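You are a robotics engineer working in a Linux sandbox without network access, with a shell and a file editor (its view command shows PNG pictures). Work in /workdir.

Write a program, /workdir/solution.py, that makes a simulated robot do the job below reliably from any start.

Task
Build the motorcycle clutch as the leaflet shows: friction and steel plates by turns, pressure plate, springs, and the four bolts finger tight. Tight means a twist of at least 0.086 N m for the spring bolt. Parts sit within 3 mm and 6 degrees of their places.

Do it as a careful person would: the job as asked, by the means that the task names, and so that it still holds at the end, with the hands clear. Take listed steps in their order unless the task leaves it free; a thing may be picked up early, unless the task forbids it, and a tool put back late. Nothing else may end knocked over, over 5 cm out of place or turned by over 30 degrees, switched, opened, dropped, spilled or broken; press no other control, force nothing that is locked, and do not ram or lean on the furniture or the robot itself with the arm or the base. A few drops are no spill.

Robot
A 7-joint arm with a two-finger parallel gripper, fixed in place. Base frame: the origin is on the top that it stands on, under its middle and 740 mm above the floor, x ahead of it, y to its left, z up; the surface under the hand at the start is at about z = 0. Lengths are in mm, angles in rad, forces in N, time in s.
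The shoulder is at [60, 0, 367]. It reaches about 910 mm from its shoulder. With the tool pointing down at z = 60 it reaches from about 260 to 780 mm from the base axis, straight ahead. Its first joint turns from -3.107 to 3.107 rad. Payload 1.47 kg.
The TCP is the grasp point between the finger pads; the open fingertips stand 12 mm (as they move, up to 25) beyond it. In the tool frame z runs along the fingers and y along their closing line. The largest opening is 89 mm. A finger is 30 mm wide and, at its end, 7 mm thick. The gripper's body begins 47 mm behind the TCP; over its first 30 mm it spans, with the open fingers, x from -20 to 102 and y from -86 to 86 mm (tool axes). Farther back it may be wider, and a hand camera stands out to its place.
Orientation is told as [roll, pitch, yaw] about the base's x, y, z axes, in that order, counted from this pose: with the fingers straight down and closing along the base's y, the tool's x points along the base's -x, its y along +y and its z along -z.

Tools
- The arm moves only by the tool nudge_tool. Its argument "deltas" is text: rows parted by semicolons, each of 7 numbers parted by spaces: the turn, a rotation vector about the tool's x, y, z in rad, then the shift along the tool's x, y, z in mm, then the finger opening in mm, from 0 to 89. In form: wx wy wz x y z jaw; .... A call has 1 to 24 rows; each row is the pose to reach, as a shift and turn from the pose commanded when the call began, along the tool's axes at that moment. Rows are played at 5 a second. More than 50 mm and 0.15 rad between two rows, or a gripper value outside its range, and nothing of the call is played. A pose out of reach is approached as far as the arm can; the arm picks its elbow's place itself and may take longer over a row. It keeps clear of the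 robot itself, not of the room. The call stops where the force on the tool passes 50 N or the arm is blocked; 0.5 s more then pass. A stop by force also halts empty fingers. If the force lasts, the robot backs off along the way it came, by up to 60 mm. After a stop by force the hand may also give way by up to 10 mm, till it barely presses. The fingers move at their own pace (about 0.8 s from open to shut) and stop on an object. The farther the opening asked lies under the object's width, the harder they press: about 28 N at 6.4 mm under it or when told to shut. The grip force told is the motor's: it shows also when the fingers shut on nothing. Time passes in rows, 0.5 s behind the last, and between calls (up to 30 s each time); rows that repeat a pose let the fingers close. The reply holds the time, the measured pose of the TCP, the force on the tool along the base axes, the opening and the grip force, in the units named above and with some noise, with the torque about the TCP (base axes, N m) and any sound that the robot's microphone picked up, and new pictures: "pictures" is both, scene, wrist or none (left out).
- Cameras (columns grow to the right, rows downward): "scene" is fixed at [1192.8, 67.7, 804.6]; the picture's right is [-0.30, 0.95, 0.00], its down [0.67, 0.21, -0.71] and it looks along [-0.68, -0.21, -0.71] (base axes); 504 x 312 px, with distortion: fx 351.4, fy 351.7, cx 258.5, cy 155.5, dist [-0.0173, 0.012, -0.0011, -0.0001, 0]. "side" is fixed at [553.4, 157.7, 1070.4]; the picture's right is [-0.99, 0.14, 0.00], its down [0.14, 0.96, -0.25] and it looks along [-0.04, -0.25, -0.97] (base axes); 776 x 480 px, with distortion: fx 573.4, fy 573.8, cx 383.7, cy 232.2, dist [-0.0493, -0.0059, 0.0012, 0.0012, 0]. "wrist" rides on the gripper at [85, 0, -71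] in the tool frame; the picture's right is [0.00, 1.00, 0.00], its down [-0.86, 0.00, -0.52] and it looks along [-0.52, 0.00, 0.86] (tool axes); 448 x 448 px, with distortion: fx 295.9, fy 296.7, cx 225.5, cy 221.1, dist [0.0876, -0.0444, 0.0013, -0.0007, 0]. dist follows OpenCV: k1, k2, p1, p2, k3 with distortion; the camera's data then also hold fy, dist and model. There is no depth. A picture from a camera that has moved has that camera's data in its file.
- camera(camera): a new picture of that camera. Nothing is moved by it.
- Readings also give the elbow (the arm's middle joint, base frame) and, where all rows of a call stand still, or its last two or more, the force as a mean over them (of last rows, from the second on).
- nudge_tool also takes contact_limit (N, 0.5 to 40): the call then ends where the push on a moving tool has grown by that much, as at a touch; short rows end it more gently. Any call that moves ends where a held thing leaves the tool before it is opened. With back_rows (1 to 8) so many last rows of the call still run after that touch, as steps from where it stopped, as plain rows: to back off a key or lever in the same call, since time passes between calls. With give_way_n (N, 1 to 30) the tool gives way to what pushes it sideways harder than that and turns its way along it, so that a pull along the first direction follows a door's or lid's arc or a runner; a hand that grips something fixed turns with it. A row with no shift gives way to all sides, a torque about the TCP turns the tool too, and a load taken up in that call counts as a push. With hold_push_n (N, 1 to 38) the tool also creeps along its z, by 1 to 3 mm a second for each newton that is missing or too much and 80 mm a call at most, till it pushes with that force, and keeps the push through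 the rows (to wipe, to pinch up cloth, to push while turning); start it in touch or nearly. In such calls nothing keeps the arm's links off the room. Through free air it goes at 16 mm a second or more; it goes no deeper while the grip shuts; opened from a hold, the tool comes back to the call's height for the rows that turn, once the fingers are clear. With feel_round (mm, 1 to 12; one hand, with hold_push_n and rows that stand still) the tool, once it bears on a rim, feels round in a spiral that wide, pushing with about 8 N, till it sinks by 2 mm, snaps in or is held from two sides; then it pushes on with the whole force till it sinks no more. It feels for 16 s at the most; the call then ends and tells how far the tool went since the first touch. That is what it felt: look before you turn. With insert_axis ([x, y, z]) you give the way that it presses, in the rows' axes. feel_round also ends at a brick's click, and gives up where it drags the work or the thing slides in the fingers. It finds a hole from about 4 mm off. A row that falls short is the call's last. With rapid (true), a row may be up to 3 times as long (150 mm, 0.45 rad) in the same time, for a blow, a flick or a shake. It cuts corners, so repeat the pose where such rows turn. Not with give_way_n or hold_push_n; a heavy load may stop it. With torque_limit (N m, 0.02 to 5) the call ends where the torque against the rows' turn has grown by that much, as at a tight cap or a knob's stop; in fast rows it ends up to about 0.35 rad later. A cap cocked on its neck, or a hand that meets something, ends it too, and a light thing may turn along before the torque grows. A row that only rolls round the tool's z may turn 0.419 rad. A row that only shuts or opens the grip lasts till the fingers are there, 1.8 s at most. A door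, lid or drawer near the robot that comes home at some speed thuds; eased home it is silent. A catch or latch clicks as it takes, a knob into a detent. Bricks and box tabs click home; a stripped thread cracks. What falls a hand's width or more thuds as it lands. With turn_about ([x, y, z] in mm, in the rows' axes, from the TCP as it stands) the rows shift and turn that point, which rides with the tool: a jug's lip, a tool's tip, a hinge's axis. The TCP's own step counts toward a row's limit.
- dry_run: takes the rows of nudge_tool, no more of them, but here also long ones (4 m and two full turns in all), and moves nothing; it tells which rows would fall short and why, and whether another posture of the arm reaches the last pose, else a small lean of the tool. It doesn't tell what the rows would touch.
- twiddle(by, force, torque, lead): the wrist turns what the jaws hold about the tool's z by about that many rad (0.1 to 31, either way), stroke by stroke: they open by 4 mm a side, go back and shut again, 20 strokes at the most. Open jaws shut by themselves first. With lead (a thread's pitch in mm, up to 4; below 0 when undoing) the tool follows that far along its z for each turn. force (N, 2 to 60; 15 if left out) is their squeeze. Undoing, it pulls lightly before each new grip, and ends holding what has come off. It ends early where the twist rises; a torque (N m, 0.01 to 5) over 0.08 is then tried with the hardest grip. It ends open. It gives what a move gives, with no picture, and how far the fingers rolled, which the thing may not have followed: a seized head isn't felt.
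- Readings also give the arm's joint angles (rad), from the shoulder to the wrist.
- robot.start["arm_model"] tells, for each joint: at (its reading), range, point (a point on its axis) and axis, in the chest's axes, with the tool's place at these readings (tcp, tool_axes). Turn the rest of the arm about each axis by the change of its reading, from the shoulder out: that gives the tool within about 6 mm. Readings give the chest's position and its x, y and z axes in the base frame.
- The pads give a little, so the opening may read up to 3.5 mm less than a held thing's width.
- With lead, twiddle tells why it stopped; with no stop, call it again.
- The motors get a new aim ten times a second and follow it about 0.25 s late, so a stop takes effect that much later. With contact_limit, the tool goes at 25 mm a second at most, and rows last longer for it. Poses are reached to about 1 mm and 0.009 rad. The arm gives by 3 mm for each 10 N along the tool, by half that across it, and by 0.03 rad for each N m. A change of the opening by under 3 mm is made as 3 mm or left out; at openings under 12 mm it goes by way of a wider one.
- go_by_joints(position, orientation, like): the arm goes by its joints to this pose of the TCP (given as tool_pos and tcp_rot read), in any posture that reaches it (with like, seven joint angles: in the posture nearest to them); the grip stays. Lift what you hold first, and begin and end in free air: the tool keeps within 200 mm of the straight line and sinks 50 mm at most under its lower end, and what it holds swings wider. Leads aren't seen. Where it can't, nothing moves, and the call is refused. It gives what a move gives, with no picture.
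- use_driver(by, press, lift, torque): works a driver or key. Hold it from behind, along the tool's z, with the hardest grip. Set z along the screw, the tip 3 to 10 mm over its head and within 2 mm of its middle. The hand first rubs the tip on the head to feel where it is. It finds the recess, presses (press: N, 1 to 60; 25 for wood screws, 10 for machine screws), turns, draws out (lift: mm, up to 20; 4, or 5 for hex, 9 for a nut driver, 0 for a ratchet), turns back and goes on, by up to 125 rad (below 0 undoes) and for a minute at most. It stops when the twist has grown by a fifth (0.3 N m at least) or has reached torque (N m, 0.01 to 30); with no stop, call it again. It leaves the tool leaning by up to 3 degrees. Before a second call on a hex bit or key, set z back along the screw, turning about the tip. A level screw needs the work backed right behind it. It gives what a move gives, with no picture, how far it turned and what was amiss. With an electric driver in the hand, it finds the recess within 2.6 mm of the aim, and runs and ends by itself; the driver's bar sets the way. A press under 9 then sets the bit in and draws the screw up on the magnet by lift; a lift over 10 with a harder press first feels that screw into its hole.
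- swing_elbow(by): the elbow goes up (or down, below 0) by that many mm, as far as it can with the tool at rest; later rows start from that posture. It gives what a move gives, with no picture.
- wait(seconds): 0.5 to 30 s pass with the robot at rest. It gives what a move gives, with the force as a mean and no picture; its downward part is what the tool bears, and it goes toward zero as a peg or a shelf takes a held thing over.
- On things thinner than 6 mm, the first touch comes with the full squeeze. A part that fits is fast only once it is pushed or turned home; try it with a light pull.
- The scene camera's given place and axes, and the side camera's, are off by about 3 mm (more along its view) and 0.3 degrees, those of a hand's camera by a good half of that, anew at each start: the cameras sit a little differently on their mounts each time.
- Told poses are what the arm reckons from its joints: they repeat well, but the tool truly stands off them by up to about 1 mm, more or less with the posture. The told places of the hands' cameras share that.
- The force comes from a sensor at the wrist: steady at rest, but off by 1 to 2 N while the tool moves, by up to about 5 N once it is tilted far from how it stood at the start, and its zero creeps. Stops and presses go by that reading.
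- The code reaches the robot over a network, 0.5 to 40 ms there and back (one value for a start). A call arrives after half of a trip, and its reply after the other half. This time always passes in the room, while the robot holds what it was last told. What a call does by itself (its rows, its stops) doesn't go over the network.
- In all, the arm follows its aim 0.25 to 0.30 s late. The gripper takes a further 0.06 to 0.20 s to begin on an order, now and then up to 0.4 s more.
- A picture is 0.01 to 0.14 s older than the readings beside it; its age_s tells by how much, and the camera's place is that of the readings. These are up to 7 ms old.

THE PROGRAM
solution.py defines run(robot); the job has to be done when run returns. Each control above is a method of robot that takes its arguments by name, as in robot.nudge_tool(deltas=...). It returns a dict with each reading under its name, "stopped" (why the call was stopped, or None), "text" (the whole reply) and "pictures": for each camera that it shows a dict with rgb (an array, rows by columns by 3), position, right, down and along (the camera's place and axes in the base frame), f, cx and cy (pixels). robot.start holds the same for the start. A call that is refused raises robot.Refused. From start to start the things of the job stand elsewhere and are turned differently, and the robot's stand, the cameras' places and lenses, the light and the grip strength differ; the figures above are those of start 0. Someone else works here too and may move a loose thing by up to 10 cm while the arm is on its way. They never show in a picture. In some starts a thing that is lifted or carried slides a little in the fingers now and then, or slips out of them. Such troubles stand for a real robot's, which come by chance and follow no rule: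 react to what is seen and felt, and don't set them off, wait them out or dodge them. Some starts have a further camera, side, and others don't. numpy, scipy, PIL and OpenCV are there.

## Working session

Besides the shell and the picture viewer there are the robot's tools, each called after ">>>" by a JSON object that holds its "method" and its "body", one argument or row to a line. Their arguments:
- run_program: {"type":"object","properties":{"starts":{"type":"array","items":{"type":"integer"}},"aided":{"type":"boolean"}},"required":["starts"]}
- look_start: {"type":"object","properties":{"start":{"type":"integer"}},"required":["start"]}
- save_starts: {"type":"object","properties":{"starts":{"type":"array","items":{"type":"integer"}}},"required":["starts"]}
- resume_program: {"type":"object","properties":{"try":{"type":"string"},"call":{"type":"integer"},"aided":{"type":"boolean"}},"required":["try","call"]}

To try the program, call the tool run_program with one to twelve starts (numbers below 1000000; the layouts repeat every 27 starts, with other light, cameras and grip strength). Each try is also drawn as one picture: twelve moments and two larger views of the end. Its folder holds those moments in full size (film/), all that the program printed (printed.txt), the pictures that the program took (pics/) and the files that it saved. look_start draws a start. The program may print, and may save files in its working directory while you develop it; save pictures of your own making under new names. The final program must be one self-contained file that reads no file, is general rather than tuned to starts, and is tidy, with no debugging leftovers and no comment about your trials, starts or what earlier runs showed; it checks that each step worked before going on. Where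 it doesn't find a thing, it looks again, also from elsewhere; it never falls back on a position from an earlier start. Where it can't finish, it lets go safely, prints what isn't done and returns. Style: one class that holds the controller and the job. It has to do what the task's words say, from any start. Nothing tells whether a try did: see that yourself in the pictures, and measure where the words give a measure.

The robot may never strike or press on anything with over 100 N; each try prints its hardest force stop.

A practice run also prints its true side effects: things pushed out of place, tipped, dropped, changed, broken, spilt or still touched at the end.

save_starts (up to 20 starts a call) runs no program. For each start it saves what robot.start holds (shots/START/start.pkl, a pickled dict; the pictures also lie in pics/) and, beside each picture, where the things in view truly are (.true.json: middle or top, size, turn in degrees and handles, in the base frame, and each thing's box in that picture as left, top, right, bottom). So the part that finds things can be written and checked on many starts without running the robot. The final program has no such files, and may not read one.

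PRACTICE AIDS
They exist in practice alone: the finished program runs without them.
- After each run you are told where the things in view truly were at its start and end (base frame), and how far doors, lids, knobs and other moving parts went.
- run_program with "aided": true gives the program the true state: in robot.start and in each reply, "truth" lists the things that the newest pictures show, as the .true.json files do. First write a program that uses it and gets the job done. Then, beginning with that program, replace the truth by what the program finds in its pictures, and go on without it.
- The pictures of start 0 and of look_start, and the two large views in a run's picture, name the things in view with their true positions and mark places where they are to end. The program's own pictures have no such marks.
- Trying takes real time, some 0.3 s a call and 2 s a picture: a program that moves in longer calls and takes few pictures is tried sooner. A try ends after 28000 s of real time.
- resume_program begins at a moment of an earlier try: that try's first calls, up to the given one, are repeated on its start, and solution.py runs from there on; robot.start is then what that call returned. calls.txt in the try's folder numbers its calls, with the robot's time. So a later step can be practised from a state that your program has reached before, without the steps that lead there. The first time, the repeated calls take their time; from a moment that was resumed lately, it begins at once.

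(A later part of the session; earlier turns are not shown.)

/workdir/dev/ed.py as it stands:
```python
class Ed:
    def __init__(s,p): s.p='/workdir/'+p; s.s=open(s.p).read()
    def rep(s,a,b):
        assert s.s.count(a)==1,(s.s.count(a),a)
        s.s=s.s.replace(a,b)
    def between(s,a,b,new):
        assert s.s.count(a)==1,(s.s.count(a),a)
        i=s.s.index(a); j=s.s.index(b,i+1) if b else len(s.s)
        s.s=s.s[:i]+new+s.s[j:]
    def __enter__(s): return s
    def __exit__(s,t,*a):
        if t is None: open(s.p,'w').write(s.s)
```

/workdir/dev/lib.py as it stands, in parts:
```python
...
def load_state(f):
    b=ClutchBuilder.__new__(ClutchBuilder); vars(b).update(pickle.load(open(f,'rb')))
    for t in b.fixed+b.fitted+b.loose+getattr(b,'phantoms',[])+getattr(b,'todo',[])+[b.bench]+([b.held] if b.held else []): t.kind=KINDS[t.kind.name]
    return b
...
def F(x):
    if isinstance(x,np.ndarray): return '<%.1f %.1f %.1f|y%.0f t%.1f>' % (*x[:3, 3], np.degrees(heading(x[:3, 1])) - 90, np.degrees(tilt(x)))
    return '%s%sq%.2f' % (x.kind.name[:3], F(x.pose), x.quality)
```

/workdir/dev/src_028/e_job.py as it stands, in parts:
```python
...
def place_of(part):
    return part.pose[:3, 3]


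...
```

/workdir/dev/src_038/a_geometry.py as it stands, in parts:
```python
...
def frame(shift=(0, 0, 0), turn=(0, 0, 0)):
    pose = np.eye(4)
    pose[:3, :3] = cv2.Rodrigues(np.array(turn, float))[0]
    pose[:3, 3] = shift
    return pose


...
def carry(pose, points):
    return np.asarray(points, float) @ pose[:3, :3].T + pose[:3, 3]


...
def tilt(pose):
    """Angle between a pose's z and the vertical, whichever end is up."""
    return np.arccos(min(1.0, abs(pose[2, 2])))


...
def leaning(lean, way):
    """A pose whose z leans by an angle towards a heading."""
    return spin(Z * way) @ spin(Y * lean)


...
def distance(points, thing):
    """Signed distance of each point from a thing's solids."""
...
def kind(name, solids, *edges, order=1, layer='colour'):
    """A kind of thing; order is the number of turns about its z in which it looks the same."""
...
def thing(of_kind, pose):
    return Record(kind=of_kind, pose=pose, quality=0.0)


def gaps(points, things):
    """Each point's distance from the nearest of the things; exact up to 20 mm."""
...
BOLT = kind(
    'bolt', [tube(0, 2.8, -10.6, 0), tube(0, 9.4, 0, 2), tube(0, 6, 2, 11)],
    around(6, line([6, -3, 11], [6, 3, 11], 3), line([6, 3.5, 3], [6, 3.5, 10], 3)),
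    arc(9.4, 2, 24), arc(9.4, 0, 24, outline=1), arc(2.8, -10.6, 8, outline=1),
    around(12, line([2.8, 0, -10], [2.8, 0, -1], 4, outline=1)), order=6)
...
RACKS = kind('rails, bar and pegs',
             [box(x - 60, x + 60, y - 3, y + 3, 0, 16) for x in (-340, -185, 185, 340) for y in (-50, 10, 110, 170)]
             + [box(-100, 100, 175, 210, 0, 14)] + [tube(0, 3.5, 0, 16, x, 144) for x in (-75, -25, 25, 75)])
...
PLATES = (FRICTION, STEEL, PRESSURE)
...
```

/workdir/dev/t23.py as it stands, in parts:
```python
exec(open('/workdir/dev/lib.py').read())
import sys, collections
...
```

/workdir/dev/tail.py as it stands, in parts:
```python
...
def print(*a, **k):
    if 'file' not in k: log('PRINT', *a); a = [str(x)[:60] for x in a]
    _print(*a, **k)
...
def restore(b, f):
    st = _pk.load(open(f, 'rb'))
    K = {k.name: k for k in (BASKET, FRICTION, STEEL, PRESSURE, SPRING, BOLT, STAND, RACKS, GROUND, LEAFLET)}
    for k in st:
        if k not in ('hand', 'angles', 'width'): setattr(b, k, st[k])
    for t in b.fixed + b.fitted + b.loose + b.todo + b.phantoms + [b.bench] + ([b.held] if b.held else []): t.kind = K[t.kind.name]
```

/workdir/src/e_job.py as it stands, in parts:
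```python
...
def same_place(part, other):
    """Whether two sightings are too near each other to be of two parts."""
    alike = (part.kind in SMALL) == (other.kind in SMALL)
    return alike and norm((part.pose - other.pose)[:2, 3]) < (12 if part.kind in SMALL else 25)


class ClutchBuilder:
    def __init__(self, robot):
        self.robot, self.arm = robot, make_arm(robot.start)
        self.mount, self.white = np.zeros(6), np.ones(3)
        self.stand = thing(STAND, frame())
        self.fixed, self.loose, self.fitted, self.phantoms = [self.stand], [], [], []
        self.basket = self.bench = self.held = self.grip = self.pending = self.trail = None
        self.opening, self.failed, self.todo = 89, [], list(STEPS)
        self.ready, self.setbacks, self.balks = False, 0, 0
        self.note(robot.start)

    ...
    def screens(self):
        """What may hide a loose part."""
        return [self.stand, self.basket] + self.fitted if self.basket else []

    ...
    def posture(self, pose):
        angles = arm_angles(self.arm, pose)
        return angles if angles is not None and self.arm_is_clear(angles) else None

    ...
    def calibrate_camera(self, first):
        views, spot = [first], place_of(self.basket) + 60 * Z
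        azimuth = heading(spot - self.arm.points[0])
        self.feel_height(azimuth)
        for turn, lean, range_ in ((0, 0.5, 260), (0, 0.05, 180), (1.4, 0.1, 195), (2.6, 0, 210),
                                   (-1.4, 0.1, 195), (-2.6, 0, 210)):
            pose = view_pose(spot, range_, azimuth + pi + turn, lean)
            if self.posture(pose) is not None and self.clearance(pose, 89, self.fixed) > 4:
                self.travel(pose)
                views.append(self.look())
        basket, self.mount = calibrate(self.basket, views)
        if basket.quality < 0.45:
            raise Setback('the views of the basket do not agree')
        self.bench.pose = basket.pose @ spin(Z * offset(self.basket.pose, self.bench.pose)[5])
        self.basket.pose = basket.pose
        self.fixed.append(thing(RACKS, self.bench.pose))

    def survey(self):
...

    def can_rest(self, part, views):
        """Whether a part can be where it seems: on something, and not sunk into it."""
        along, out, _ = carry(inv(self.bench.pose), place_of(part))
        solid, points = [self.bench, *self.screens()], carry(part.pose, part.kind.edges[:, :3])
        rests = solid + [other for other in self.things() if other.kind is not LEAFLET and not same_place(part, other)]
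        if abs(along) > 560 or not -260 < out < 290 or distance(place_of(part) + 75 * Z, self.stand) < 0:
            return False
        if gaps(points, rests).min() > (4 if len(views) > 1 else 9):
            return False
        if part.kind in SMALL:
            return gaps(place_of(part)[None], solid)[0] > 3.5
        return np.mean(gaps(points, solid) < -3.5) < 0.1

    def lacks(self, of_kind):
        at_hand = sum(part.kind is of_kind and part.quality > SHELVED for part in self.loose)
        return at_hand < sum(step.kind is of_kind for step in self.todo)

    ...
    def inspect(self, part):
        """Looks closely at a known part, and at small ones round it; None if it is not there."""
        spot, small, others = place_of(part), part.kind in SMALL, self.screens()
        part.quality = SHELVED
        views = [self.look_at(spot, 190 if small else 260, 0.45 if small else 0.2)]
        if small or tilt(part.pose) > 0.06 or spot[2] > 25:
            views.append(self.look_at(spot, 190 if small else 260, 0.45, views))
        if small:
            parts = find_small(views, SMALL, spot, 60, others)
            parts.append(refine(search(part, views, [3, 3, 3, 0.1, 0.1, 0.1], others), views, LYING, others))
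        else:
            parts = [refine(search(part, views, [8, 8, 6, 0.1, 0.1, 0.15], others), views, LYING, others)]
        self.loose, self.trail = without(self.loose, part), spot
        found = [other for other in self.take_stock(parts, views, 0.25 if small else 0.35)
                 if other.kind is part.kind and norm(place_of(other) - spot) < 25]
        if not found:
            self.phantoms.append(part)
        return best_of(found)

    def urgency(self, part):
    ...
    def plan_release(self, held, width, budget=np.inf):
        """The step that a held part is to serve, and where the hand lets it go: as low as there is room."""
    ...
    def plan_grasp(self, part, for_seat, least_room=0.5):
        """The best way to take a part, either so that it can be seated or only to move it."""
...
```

View /workdir/v/m.png

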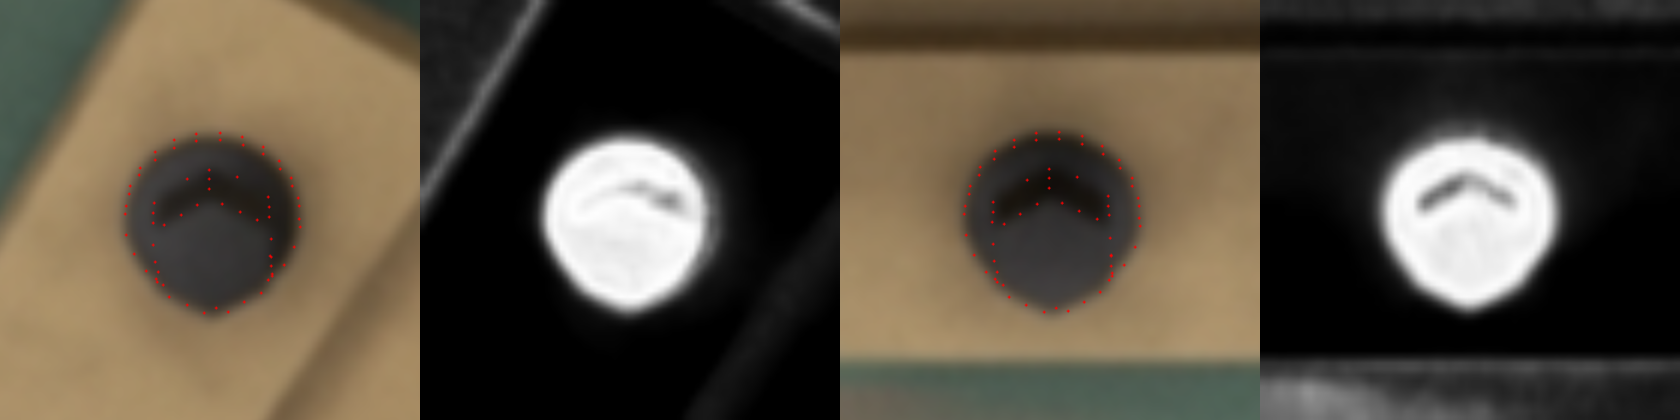

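```bash
cd /workdir; cat > /tmp/p.py <<'E'
exec(open('/workdir/dev/ed.py').read())
with Ed('src/e_job.py') as e:
    e.between("    def can_rest(self, part, views):","    def lacks(self",'''    def can_rest(self, part, views):
        """Whether a part can be where it seems: within reach, on something, and not sunk into it."""
        spot, points = place_of(part), carry(part.pose, part.kind.edges[:, :3])
        along, out, _ = carry(inv(self.bench.pose), spot)
        solid, doubt = [self.bench, *self.screens()], 4 if len(views) > 1 else 9
        rests = solid + [self.racks] + [other for other in self.loose if not same_place(part, other)]
        if abs(along) > 560 or not -160 < out < 290 or distance(spot + 75 * Z, self.stand) < 0:
            return False
        if part.kind in PLATES:
            return gaps(points, rests).min() < doubt and np.mean(gaps(points, solid) < -3.5) < 0.1
        if part.kind is BOLT and distance(carry(part.pose, 6 * Z), self.racks) < 0:
            return False
        return gaps(np.array([spot - 6 * Z, spot - 12 * Z]), rests).min() < doubt and gaps(spot[None], solid)[0] > 3.5

''')
    e.rep("        self.fixed.append(thing(RACKS, self.bench.pose))\n","        self.racks = thing(RACKS, self.bench.pose)\n        self.fixed.append(self.racks)\n")
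    e.rep("self.basket = self.bench = self.held","self.basket = self.bench = self.racks = self.held")
with Ed('dev/lib.py') as e:
    e.rep("    return b\ndef load_view","    b.racks=[t for t in b.fixed if t.kind is RACKS][0]\n    return b\ndef load_view")
with Ed('dev/tail.py') as e:
    e.rep("t.kind = K[t.kind.name]\n","t.kind = K[t.kind.name]\n    b.racks = [t for t in b.fixed if t.kind is RACKS][0]\n")
E
python3 /tmp/p.py
python3 - <<'E'
exec(open('/workdir/dev/lib.py').read())
b=load_state('/workdir/runs/039_start75/state572.pkl') if os.path.exists('/workdir/runs/039_start75/state572.pkl') else load_state('/workdir/runs/039_start75/state547.pkl')
for p in b.loose: print(F(p),p.pose[2,2],b.can_rest(p,[1,2]))
E
ls runs/039_start76/state* | sed 's/.*state//' | sort -n | tail -8 | tr '\n' ' '
cat > dev/t29.py <<'E'
exec(open('/workdir/dev/lib.py').read())
import sys
b=load_state(glob.glob('runs/%s*/state%s.pkl'%(sys.argv[1],sys.argv[2]))[0]); b.failed=[]; b.held=None
print([s.seat[:2,3].round() for s in b.todo], carry(inv(b.bench.pose),[0,0,0]))
u,v=float(sys.argv[3]),float(sys.argv[4])
for k in range(8):
    p=thing(BOLT,b.bench.pose@frame([u,v,15.3])@leaning(1.94,k*pi/4)); b.loose=[p]; t=time.process_time()
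    pl=b.plan_grasp(p,True)
    if pl:
        r=b.plan_release(thing(BOLT,inv(pl.pose)@p.pose),pl.width)
        print(k*45,'total %.1f grasp tilt %.0f cam %s release tilt %.0f rise %.1f cost %.1f'%(pl.total,np.degrees(tilt(pl.pose)),'up' if pl.pose[2,0]>0 else 'down',np.degrees(tilt(r.pose)),r.rise,r.total),b.posture(pl.pose).round(1),b.posture(r.pose).round(1) if b.posture(r.pose) is not None else '','%.0fs'%(time.process_time()-t))
    else: print(k*45,None,'%.0fs'%(time.process_time()-t))
E
python3 dev/t29.py 039_start76 1099 -185 60
```

```text
bol<426.7 349.8 19.1|y11 t24.0>q0.33 0.9136219485861746 False
bol<509.5 345.5 10.8|y-249 t0.5>q0.42 0.9999629077300943 True
bol<584.9 308.1 16.6|y2 t10.3>q-9.00 -0.9837380637073546 False
980.pkl 1001.pkl 1009.pkl 1031.pkl 1039.pkl 1062.pkl 1070.pkl 1091.pkl Traceback (most recent call last):
  File "/workdir/dev/t29.py", line 3, in <module>
    b=load_state(glob.glob('runs/%s*/state%s.pkl'%(sys.argv[1],sys.argv[2]))[0]); b.failed=[]; b.held=None
                 ~~~~~~~~~~~~~~~~~~~~~~~~~~~~~~~~~~~~~~~~~~~~~~~~~~~~~~~~~~~^^^
IndexError: list index out of range
```

```bash
cd /workdir; ls; wc -l src/*.py; ls dev; cat dev/mk
```

```text
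__pycache__
dev
pics
runs
shots
solution.py
src
start0
v
  287 src/a_geometry.py
  227 src/b_vision.py
  148 src/c_detect.py
   86 src/d_plan.py
  748 src/e_job.py
 1496 total
base.py
cal.pkl
cal3.npy
cam.py
ctx
e1.py
e2.py
e3.py
e4.py
e5.py
e6.py
e7.py
e8.py
ed.py
fitb.py
hook_resume.py
hook_stress.py
lg
lib.py
mk
mont.py
near.py
ovg.py
pk.py
plan_all.py
resume.txt
sl
slides.py
slips.py
src_028
src_038
t1.py
t10.py
t11.py
t12.py
t13.py
t14.py
t15.py
t16.py
t17.py
t18.py
t19.py
t2.py
t20.py
t21.py
t22.py
t23.py
t24.py
t25.py
t26.py
t27.py
t28.py
t29.py
t3.py
t4.py
t5.py
t6.py
t7.py
t8.py
t9.py
tail.py
vis0.py
#!/bin/sh
cd /workdir; cat src/*.py dev/tail.py > solution.py; python3 -m py_compile solution.py
```

```bash
cd /workdir; cat src/a_geometry.py; cat src/d_plan.py
```

```text
"""Builds a motorcycle clutch: plates by turns, pressure plate, springs and bolts.

Lengths are in mm and angles in rad. A pose is a 4 x 4 matrix. A thing has a kind and a
pose; its kind gives the edges by which it is seen and the solids that the hand avoids.
"""
from functools import lru_cache, partial
from itertools import product
from types import SimpleNamespace as Record

import cv2
import numpy as np
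from numpy import pi
from numpy.linalg import inv, norm
from scipy import fft
from scipy.spatial.transform import Rotation

X, Y, Z = np.eye(3)


# ---------------------------------------------------------------- geometry

def frame(shift=(0, 0, 0), turn=(0, 0, 0)):
    pose = np.eye(4)
    pose[:3, :3] = cv2.Rodrigues(np.array(turn, float))[0]
    pose[:3, 3] = shift
    return pose


def spin(turn):
    return frame(turn=turn)


def carry(pose, points):
    return np.asarray(points, float) @ pose[:3, :3].T + pose[:3, 3]


def offset(start, end):
    """Shift and turn from one pose to another, along the axes of the first."""
    step = inv(start) @ end
    return np.r_[step[:3, 3], Rotation.from_matrix(step[:3, :3]).as_rotvec()]


def moved(pose, step):
    return pose @ frame(step[:3], step[3:])


def tilt(pose):
    """Angle between a pose's z and the vertical, whichever end is up."""
    return np.arccos(min(1.0, abs(pose[2, 2])))


def place_of(part):
    return part.pose[:3, 3]


def leaning(lean, way):
    """A pose whose z leans by an angle towards a heading."""
    return spin(Z * way) @ spin(Y * lean)


def heading(vector):
    return np.arctan2(vector[1], vector[0])


def tube(inner, outer, low, high, x=0, y=0):
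    return [x, y, 0, 0, inner or -1e3, outer, low, high]


def box(x0, x1, y0, y1, low, high):
    return [(x0 + x1) / 2, (y0 + y1) / 2, abs(x1 - x0) / 2, abs(y1 - y0) / 2, -1e3, 0, low, high]


def distance(points, thing):
    """Signed distance of each point from a thing's solids."""
    local = carry(inv(thing.pose), points)[..., None, :]
    x, y, half_x, half_y, inner, outer, low, high = thing.kind.solids.T

    def join(a, b):
        return np.hypot(np.maximum(a, 0), np.maximum(b, 0)) + np.minimum(np.maximum(a, b), 0)

    radius = join(abs(local[..., 0] - x) - half_x, abs(local[..., 1] - y) - half_y)
    return join(np.maximum(radius - outer, inner - radius),
                np.maximum(local[..., 2] - high, low - local[..., 2])).min(-1)


# An edge is a row of points, each with its direction and a flag: seen only as an outline.

def arc(radius, z, count, span=(0, 2 * pi), x=0, outline=0):
    a = span[0] + (span[1] - span[0]) * (np.arange(count) + 0.5) / count
    return np.c_[x + radius * np.cos(a), radius * np.sin(a), 0 * a + z,
                 -np.sin(a), np.cos(a), 0 * a, 0 * a + outline]


def line(start, end, count, outline=0):
    way = np.subtract(end, start)
    points = start + (np.arange(count)[:, None] + 0.5) / count * way
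    return np.c_[points, np.tile([*way / norm(way), outline], (count, 1))]


def around(count, *edges, first=0):
    edges = np.vstack(edges)
    turns = [spin(Z * (first + 2 * pi * k / count)) for k in range(count)]
    return np.vstack([np.c_[carry(t, edges[:, :3]), carry(t, edges[:, 3:6]), edges[:, 6]]
                      for t in turns])


def both_sides(start, end, count):
    edge = line(start, end, count)
    return np.vstack([edge, edge * [1, -1, 1, 1, -1, 1, 1]])


def kind(name, solids, *edges, order=1, layer='colour'):
    """A kind of thing; order is the number of turns about its z in which it looks the same."""
    solids = np.array(solids, float)
    reach = solids[:, 2:4] + solids[:, 5:6]
    low, high = np.c_[solids[:, :2] - reach, solids[:, 6]].min(0), np.c_[solids[:, :2] + reach, solids[:, 7]].max(0)
    return Record(name=name, solids=solids, middle=(low + high) / 2, half=(high - low) / 2,
                  edges=np.vstack(edges) if edges else None, order=order, layer=layer)


def thing(of_kind, pose):
    return Record(kind=of_kind, pose=pose, quality=0.0)


def gaps(points, things):
    """Each point's distance from the nearest of the things; exact up to 20 mm."""
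    least = np.full(points.shape[:-1], 20.0)
    for other in things:
        near = (abs(carry(inv(other.pose), points) - other.kind.middle) < other.kind.half + 20).all(-1)
        if near.any():
            least[near] = np.minimum(least[near], distance(points[near], other))
    return least


# ---------------------------------------------------------------- the parts

BOARD, POST_TOP = 6, 97
POSTS = [27 * np.array([np.cos(a), np.sin(a), 0]) for a in pi / 4 + pi / 2 * np.arange(4)]

BASKET = kind(
    'basket',
    [box(-70, 70, -70, 70, 0, 8), tube(0, 75, 0, 38), tube(57.5, 63.6, 0, 73.7), tube(0, 41, 0, 70)]
    + [tube(0, 5.2, 0, POST_TOP, *post[:2]) for post in POSTS],
    around(8, arc(63.6, 73.7, 6, (0.19, 0.6)), arc(60, 73.7, 6, (0.19, 0.6)),
           both_sides([60, 10.1, 73.7], [62, 10.1, 73.7], 1)),
    around(4, arc(3, POST_TOP + 0.2, 10, x=27), first=pi / 4),
    around(6, line([9.1, -4.2, 71.3], [9.1, 4.2, 71.3], 4)), order=2)
FRICTION = kind(
    'friction plate', [tube(44.4, 56.3, -1.5, 1.5)],
    around(24, *(arc(radius, 1.5, 2, (0.05, 0.21)) for radius in (44.6, 56)),
           both_sides([49, 0.9, 1.5], [52, 0.9, 1.5], 1)),
    around(8, line([62.7, -5, 1.2], [62.7, 5, 1.2], 3),
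           both_sides([57.5, 6, 1.2], [62, 6, 1.2], 3)), order=8)
STEEL = kind(
    'steel plate', [tube(42.5, 56.3, -1, 1)],
    arc(56.3, 1, 64),
    around(8, arc(42.5, 1, 6, (0.14, 0.645)), line([39.2, -2.7, 1], [39.2, 2.7, 1], 3),
           both_sides([39.7, 3.5, 1], [41.7, 3.5, 1], 2)), order=8)
PRESSURE = kind(
    'pressure plate', [tube(0, 55.95, -9.1, -2.1), tube(0, 52.95, -4, 0), tube(0, 9.8, 0, 14.1)],
    arc(53, 0, 40), arc(56, -2.1, 40), arc(56, -9.1, 40), arc(9.8, 14.1, 16), arc(5.8, 14.1, 16),
    around(4, arc(5.6, 0, 16, x=27), first=pi / 4), order=4)
SPRING = kind(
    'spring', [tube(0, 8.1, -10.5, 10.5)],
    around(36, line([8.1, 0, -9.5], [8.1, 0, 9.5], 6, outline=1)),
    arc(7.8, 10.4, 24, outline=1), arc(7.8, -10.4, 24, outline=1), layer='blue')
BOLT = kind(
    'bolt', [tube(0, 2.8, -10.6, 0), tube(0, 9.4, 0, 2), tube(0, 6, 2, 11)],
    around(6, line([6, -3, 11], [6, 3, 11], 3), line([6, 3.5, 3], [6, 3.5, 10], 3)),
    arc(9.4, 2, 24), arc(9.4, 0, 24, outline=1), arc(2.8, -10.6, 8, outline=1),
    around(12, line([2.8, 0, -10], [2.8, 0, -1], 4, outline=1)), order=6)
STAND = kind('stand', [box(-160, 140, -125, 205, 70, 100), tube(0, 75, 100, 430, x=60),
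                       tube(0, 45, 100, 900, -100, 170)])
GROUND = kind('bench and boards', [box(-900, 900, -900, 900, -40, 0), box(-100, 100, 122, 210, 0, BOARD),
                                   box(108, 417, -90, 210, 0, BOARD), box(-417, -108, -90, 210, 0, BOARD)])
RACKS = kind('rails, bar and pegs',
             [box(x - 60, x + 60, y - 3, y + 3, 0, 16) for x in (-340, -185, 185, 340) for y in (-50, 10, 110, 170)]
             + [box(-100, 100, 175, 210, 0, 14)] + [tube(0, 3.5, 0, 16, x, 144) for x in (-75, -25, 25, 75)])
LEAFLET = kind('leaflet and the wall behind it', [box(-900, 900, -900, -460, 0, 1200)]
               + [box(-330, 330, -460, -108 - z / 4, z, z + 40) for z in range(0, 280, 40)])
RINGS, SMALL = (FRICTION, STEEL), (SPRING, BOLT)
PLATES = (FRICTION, STEEL, PRESSURE)


# ---------------------------------------------------------------- the hand

CAMERA = np.array([85, 0, -71])
GAZE = np.array([-0.519, 0, 0.855])


def fingertip(opening):
    """How far the fingertips stand beyond the TCP."""
    return np.interp(opening, [0, 12, 30, 50, 70, 89], [24.3, 25.1, 25, 22.8, 18.8, 12.2])


def finger_boxes(opening):
    tip, gap = fingertip(opening), opening / 2
    return [(-half, half, side * (gap + inner), side * (gap + outer), tip - back, tip - front)
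            for half, inner, outer, back, front in
            [(15, 0, 7, 13, 0), (15, 0, 12.5, 38, 13), (15, 2, 24, 58, 38), (7, 12, 44, 90, 48)]
            for side in (1, -1)]


@lru_cache(None)
def hand_points(opening):
    """Points on the surface of the fingers, the gripper's body, its camera and the wrist."""
    body = [(-24, 32, -54, 54, -150, -45), (30, 85, -6, 6, -128, -88),
            (76, 112, -15, 15, -100, -64), (-39, 39, -39, 39, -290, -120)]
    points = []
    for limits, pitch in zip(finger_boxes(opening) + body, [4, 4, 7, 7, 11, 11, 15, 15, 15, 20, 12, 30]):
        axes = [np.linspace(a, b, int(abs(b - a) / pitch) + 2) for a, b in np.reshape(limits, (3, 2))]
        points += [p for p in product(*axes) if any(v in (a[0], a[-1]) for v, a in zip(p, axes))]
    return np.array(points)


def outline(opening, held=None):
    """The hand's points, with those of the part that it holds."""
    points = hand_points(round(opening))
    return np.vstack([points, carry(held.pose, held.kind.edges[::3, :3])]) if held else points


def grasp_pose(point, closing, up, lean, shift, depth, opening):
    """The hand with a point between its pads: depth from their tips and shift from their middle."""
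    pose = frame(point)
    pose[:3, :3] = np.c_[np.cross(up, closing), closing, -up]
    return pose @ spin(lean) @ frame([-shift, 0, depth - fingertip(opening)])


def view_pose(target, range_, yaw, lean):
    """The hand with its camera aimed at a target; at a lean of 0.55 it looks straight down."""
    pose = spin(Z * yaw) @ spin(Y * (lean + pi))
    return frame(target - carry(pose, CAMERA + GAZE * range_)) @ pose


# ---------------------------------------------------------------- the arm

def make_arm(start):
    model, chest = start['arm_model'], np.array(start['chest position'], float)
    left, _, right = np.linalg.svd(np.transpose(model['tool_axes']))
    tool = frame(model['tcp'] + chest)
    tool[:3, :3] = left @ right
    axes = np.array(model['axis'])
    return Record(at=np.array(model['at']), points=model['point'] + chest, tool=tool,
                  axes=axes / norm(axes, axis=1, keepdims=True), limits=np.transpose(model['range']))


def arm_pose(arm, angles):
    """The hand's pose, and each joint's place and axis."""
    pose, points, axes = np.eye(4), [], []
    for point, axis, change in zip(arm.points, arm.axes, angles - arm.at):
        points.append(carry(pose, point))
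        axes.append(pose[:3, :3] @ axis)
        step = spin(axis * change)
        step[:3, 3] = point - step[:3, :3] @ point
        pose = pose @ step
    return pose @ arm.tool, np.array(points), np.array(axes)


def arm_angles(arm, goal):
    """Joint angles for a pose, elbow up and as near to a plane as can be; None if out of reach."""
    wrist = goal[:3, 3] - goal[:3, 2] * 247 - arm.points[0]
    if norm(wrist) > 725:
        return None
    rest = np.array([heading(wrist), 0.3, 0, 2, 0, 0.8, heading(wrist) - heading(goal[:3, 1]) - pi / 2])
    low, high = arm.limits + [[0.08], [-0.08]]
    low[3], low[6], high[6] = 0.55, -np.inf, np.inf
    angles = rest
    for pull in (3e-3, 1e-6):
        pulls = pull * np.array([0.5, 0, 1, 0, 0.5, 0, 0])
        for _ in range(25):
            pose, points, axes = arm_pose(arm, angles)
            error = np.r_[(goal - pose)[:3, 3] / 300, cv2.Rodrigues(goal[:3, :3] @ pose[:3, :3].T)[0].ravel()]
            slopes = np.c_[np.cross(axes, pose[:3, 3] - points) / 300, axes]
            stiff = 1e-3 + 10 * ((angles <= low) | (angles >= high))
            step = np.linalg.solve(slopes @ slopes.T + np.diag(pulls + stiff), slopes @ error + pulls * (rest - angles))
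            angles = np.clip(angles + step * min(1, 0.4 / abs(step).max()), low, high)
            if abs(step).max() < 3e-3:
                break
    angles[6] = (angles[6] + pi) % (2 * pi) - pi
    return angles if norm(error) < 3e-3 and all(abs(angles[[2, 4, 6]]) < [1, 2, 2.95]) else None


def arm_strain(angles):
    """A cost for postures that are twisted or near a joint's limit."""
    excess = [abs(angles[2]) - 0.2, abs(angles[4]) / 2 - 0.4, abs(angles[6]) - 2.4,
              0.9 - angles[3], 3 * (angles[3] - 2.9)]
    return 8 * np.maximum(excess, 0).sum()


# ---------------------------------------------------------------- ways to hold a part

def both_ways(*values):
    return [0, *values, *np.negative(values)]


def grasp(part, cost, point, closing, up, lean, shift, depths, width):
    """One way to take a part; depths are the least and the best depth of the point in the pads."""
    return Record(cost=cost, least=depths[0], depth=depths[1], width=width, opening=width + 6,
                  pose=grasp_pose(carry(part.pose, point), closing, up, lean, shift, depths[1], width))


def ring_grasps(ring):
    """Pinches of the rim, across a tab or a tooth."""
    radius, width = (52.2, 21) if ring.kind is FRICTION else (47.7, 17)
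    up = ring.pose[:3, 2] * np.sign(ring.pose[2, 2])
    leans = list(product(np.arange(-7, 8) / 20, both_ways(0.06, 0.12)))
    if tilt(ring.pose) > 0.15:
        leans += product(both_ways(0.15, 0.3, 0.45), both_ways(0.3, 0.45, 0.6, 0.75, 0.9))
    for k, side, (roll, pitch) in product(range(8), (1, -1), leans):
        way = carry(spin(Z * k * pi / 4), X)
        rise = width / 2 * abs(roll) + 10 * abs(pitch)
        yield grasp(ring, 30 * abs(roll) + 40 * abs(pitch), radius * way, side * ring.pose[:3, :3] @ way, up,
                    [roll, pitch, 0], 0, (rise + 0.5, rise + 4), width)


def boss_grasps(plate):
    """Grips of the pressure plate's boss."""
    for k, pitch in product(range(16), both_ways(0.15, 0.3, 0.45, 0.6, 0.7)):
        shift = -12 * pitch
        height = 1.5 + (15 - abs(shift)) * np.sin(abs(pitch))
        yield grasp(plate, 10 * abs(pitch), height * Z, plate.pose[:3, :3] @ carry(spin(Z * k * pi / 8), Y),
                    plate.pose[:3, 2], Y * pitch, shift, (-1, 0), 22)


def standing_grasps(part):
    """Grips of a spring's upper coils or a bolt's head."""
    axis = part.pose[:3, 2] * np.sign(part.pose[2, 2])
    top = 11 * Z * np.sign(part.pose[2, 2])
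    pitches = both_ways(0.15, 0.3, 0.45) if part.kind is SPRING else both_ways(0.2)
    for k, pitch, shift in product(range(24), pitches, both_ways(6, 11)):
        closing = part.pose[:3, :3] @ carry(spin(Z * k * pi / 12), X)
        cost = 15 * abs(pitch) + abs(shift) / 2
        if part.kind is SPRING:
            yield grasp(part, cost, top, closing, axis, Y * pitch, shift, (5, 10), 17)
        elif k % 2 == 0:
            yield grasp(part, cost + k % 4, top, closing, axis, Y * pitch, shift, (4, 7 - 6 * abs(pitch)), 14)


def lying_grasps(part):
    """Grips across a lying spring's coils, or across the flange of a bolt that lies or is upside down."""
    across = np.cross(part.pose[:3, 2], Z)
    closings = [across, -across] if norm(across) > 0.3 else [carry(spin(Z * k * pi / 4), X) for k in range(8)]
    point, width = (0 * Z, 17) if part.kind is SPRING else (Z, 19)
    for closing, roll, pitch, shift in product(closings, both_ways(0.2), np.arange(-8, 9) * 0.15, both_ways(5, 10)):
        yield grasp(part, 6 * abs(abs(pitch) - 0.75) + abs(shift) / 9 + 30 * abs(roll), point,
                    closing / norm(closing), Z, [roll, pitch, 0], shift, (1.5, 6), width)


def end_grasps(spring):
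    """Grips of a lying spring by its ends, good only for moving it."""
    for side, pitch, shift in product((1, -1), both_ways(0.2, 0.4), both_ways(4, 8)):
        yield grasp(spring, 8 + 10 * abs(pitch) + abs(shift) / 4, 0 * Z, side * spring.pose[:3, 2], Z,
                    Y * pitch, shift, (1.5, 6), 22)


def grasps(part):
    if part.kind in PLATES:
        return list(ring_grasps(part) if part.kind in RINGS else boss_grasps(part))
    if (abs(part.pose[2, 2]) if part.kind is SPRING else part.pose[2, 2]) > 0.75:
        return list(standing_grasps(part))
    return [*lying_grasps(part), *(end_grasps(part) if part.kind is SPRING else ())]


def cheapest(options, surcharge):
    """The option with the least cost and surcharge; dear ones are not even looked at."""
    best, least = None, np.inf
    for option in sorted(options, key=lambda option: option.cost):
        if option.cost + 1 > least:
            break
        total = option.cost + surcharge(option, least - option.cost)
        if total < least:
            best, least, option.total = option, total, total
    return best
```

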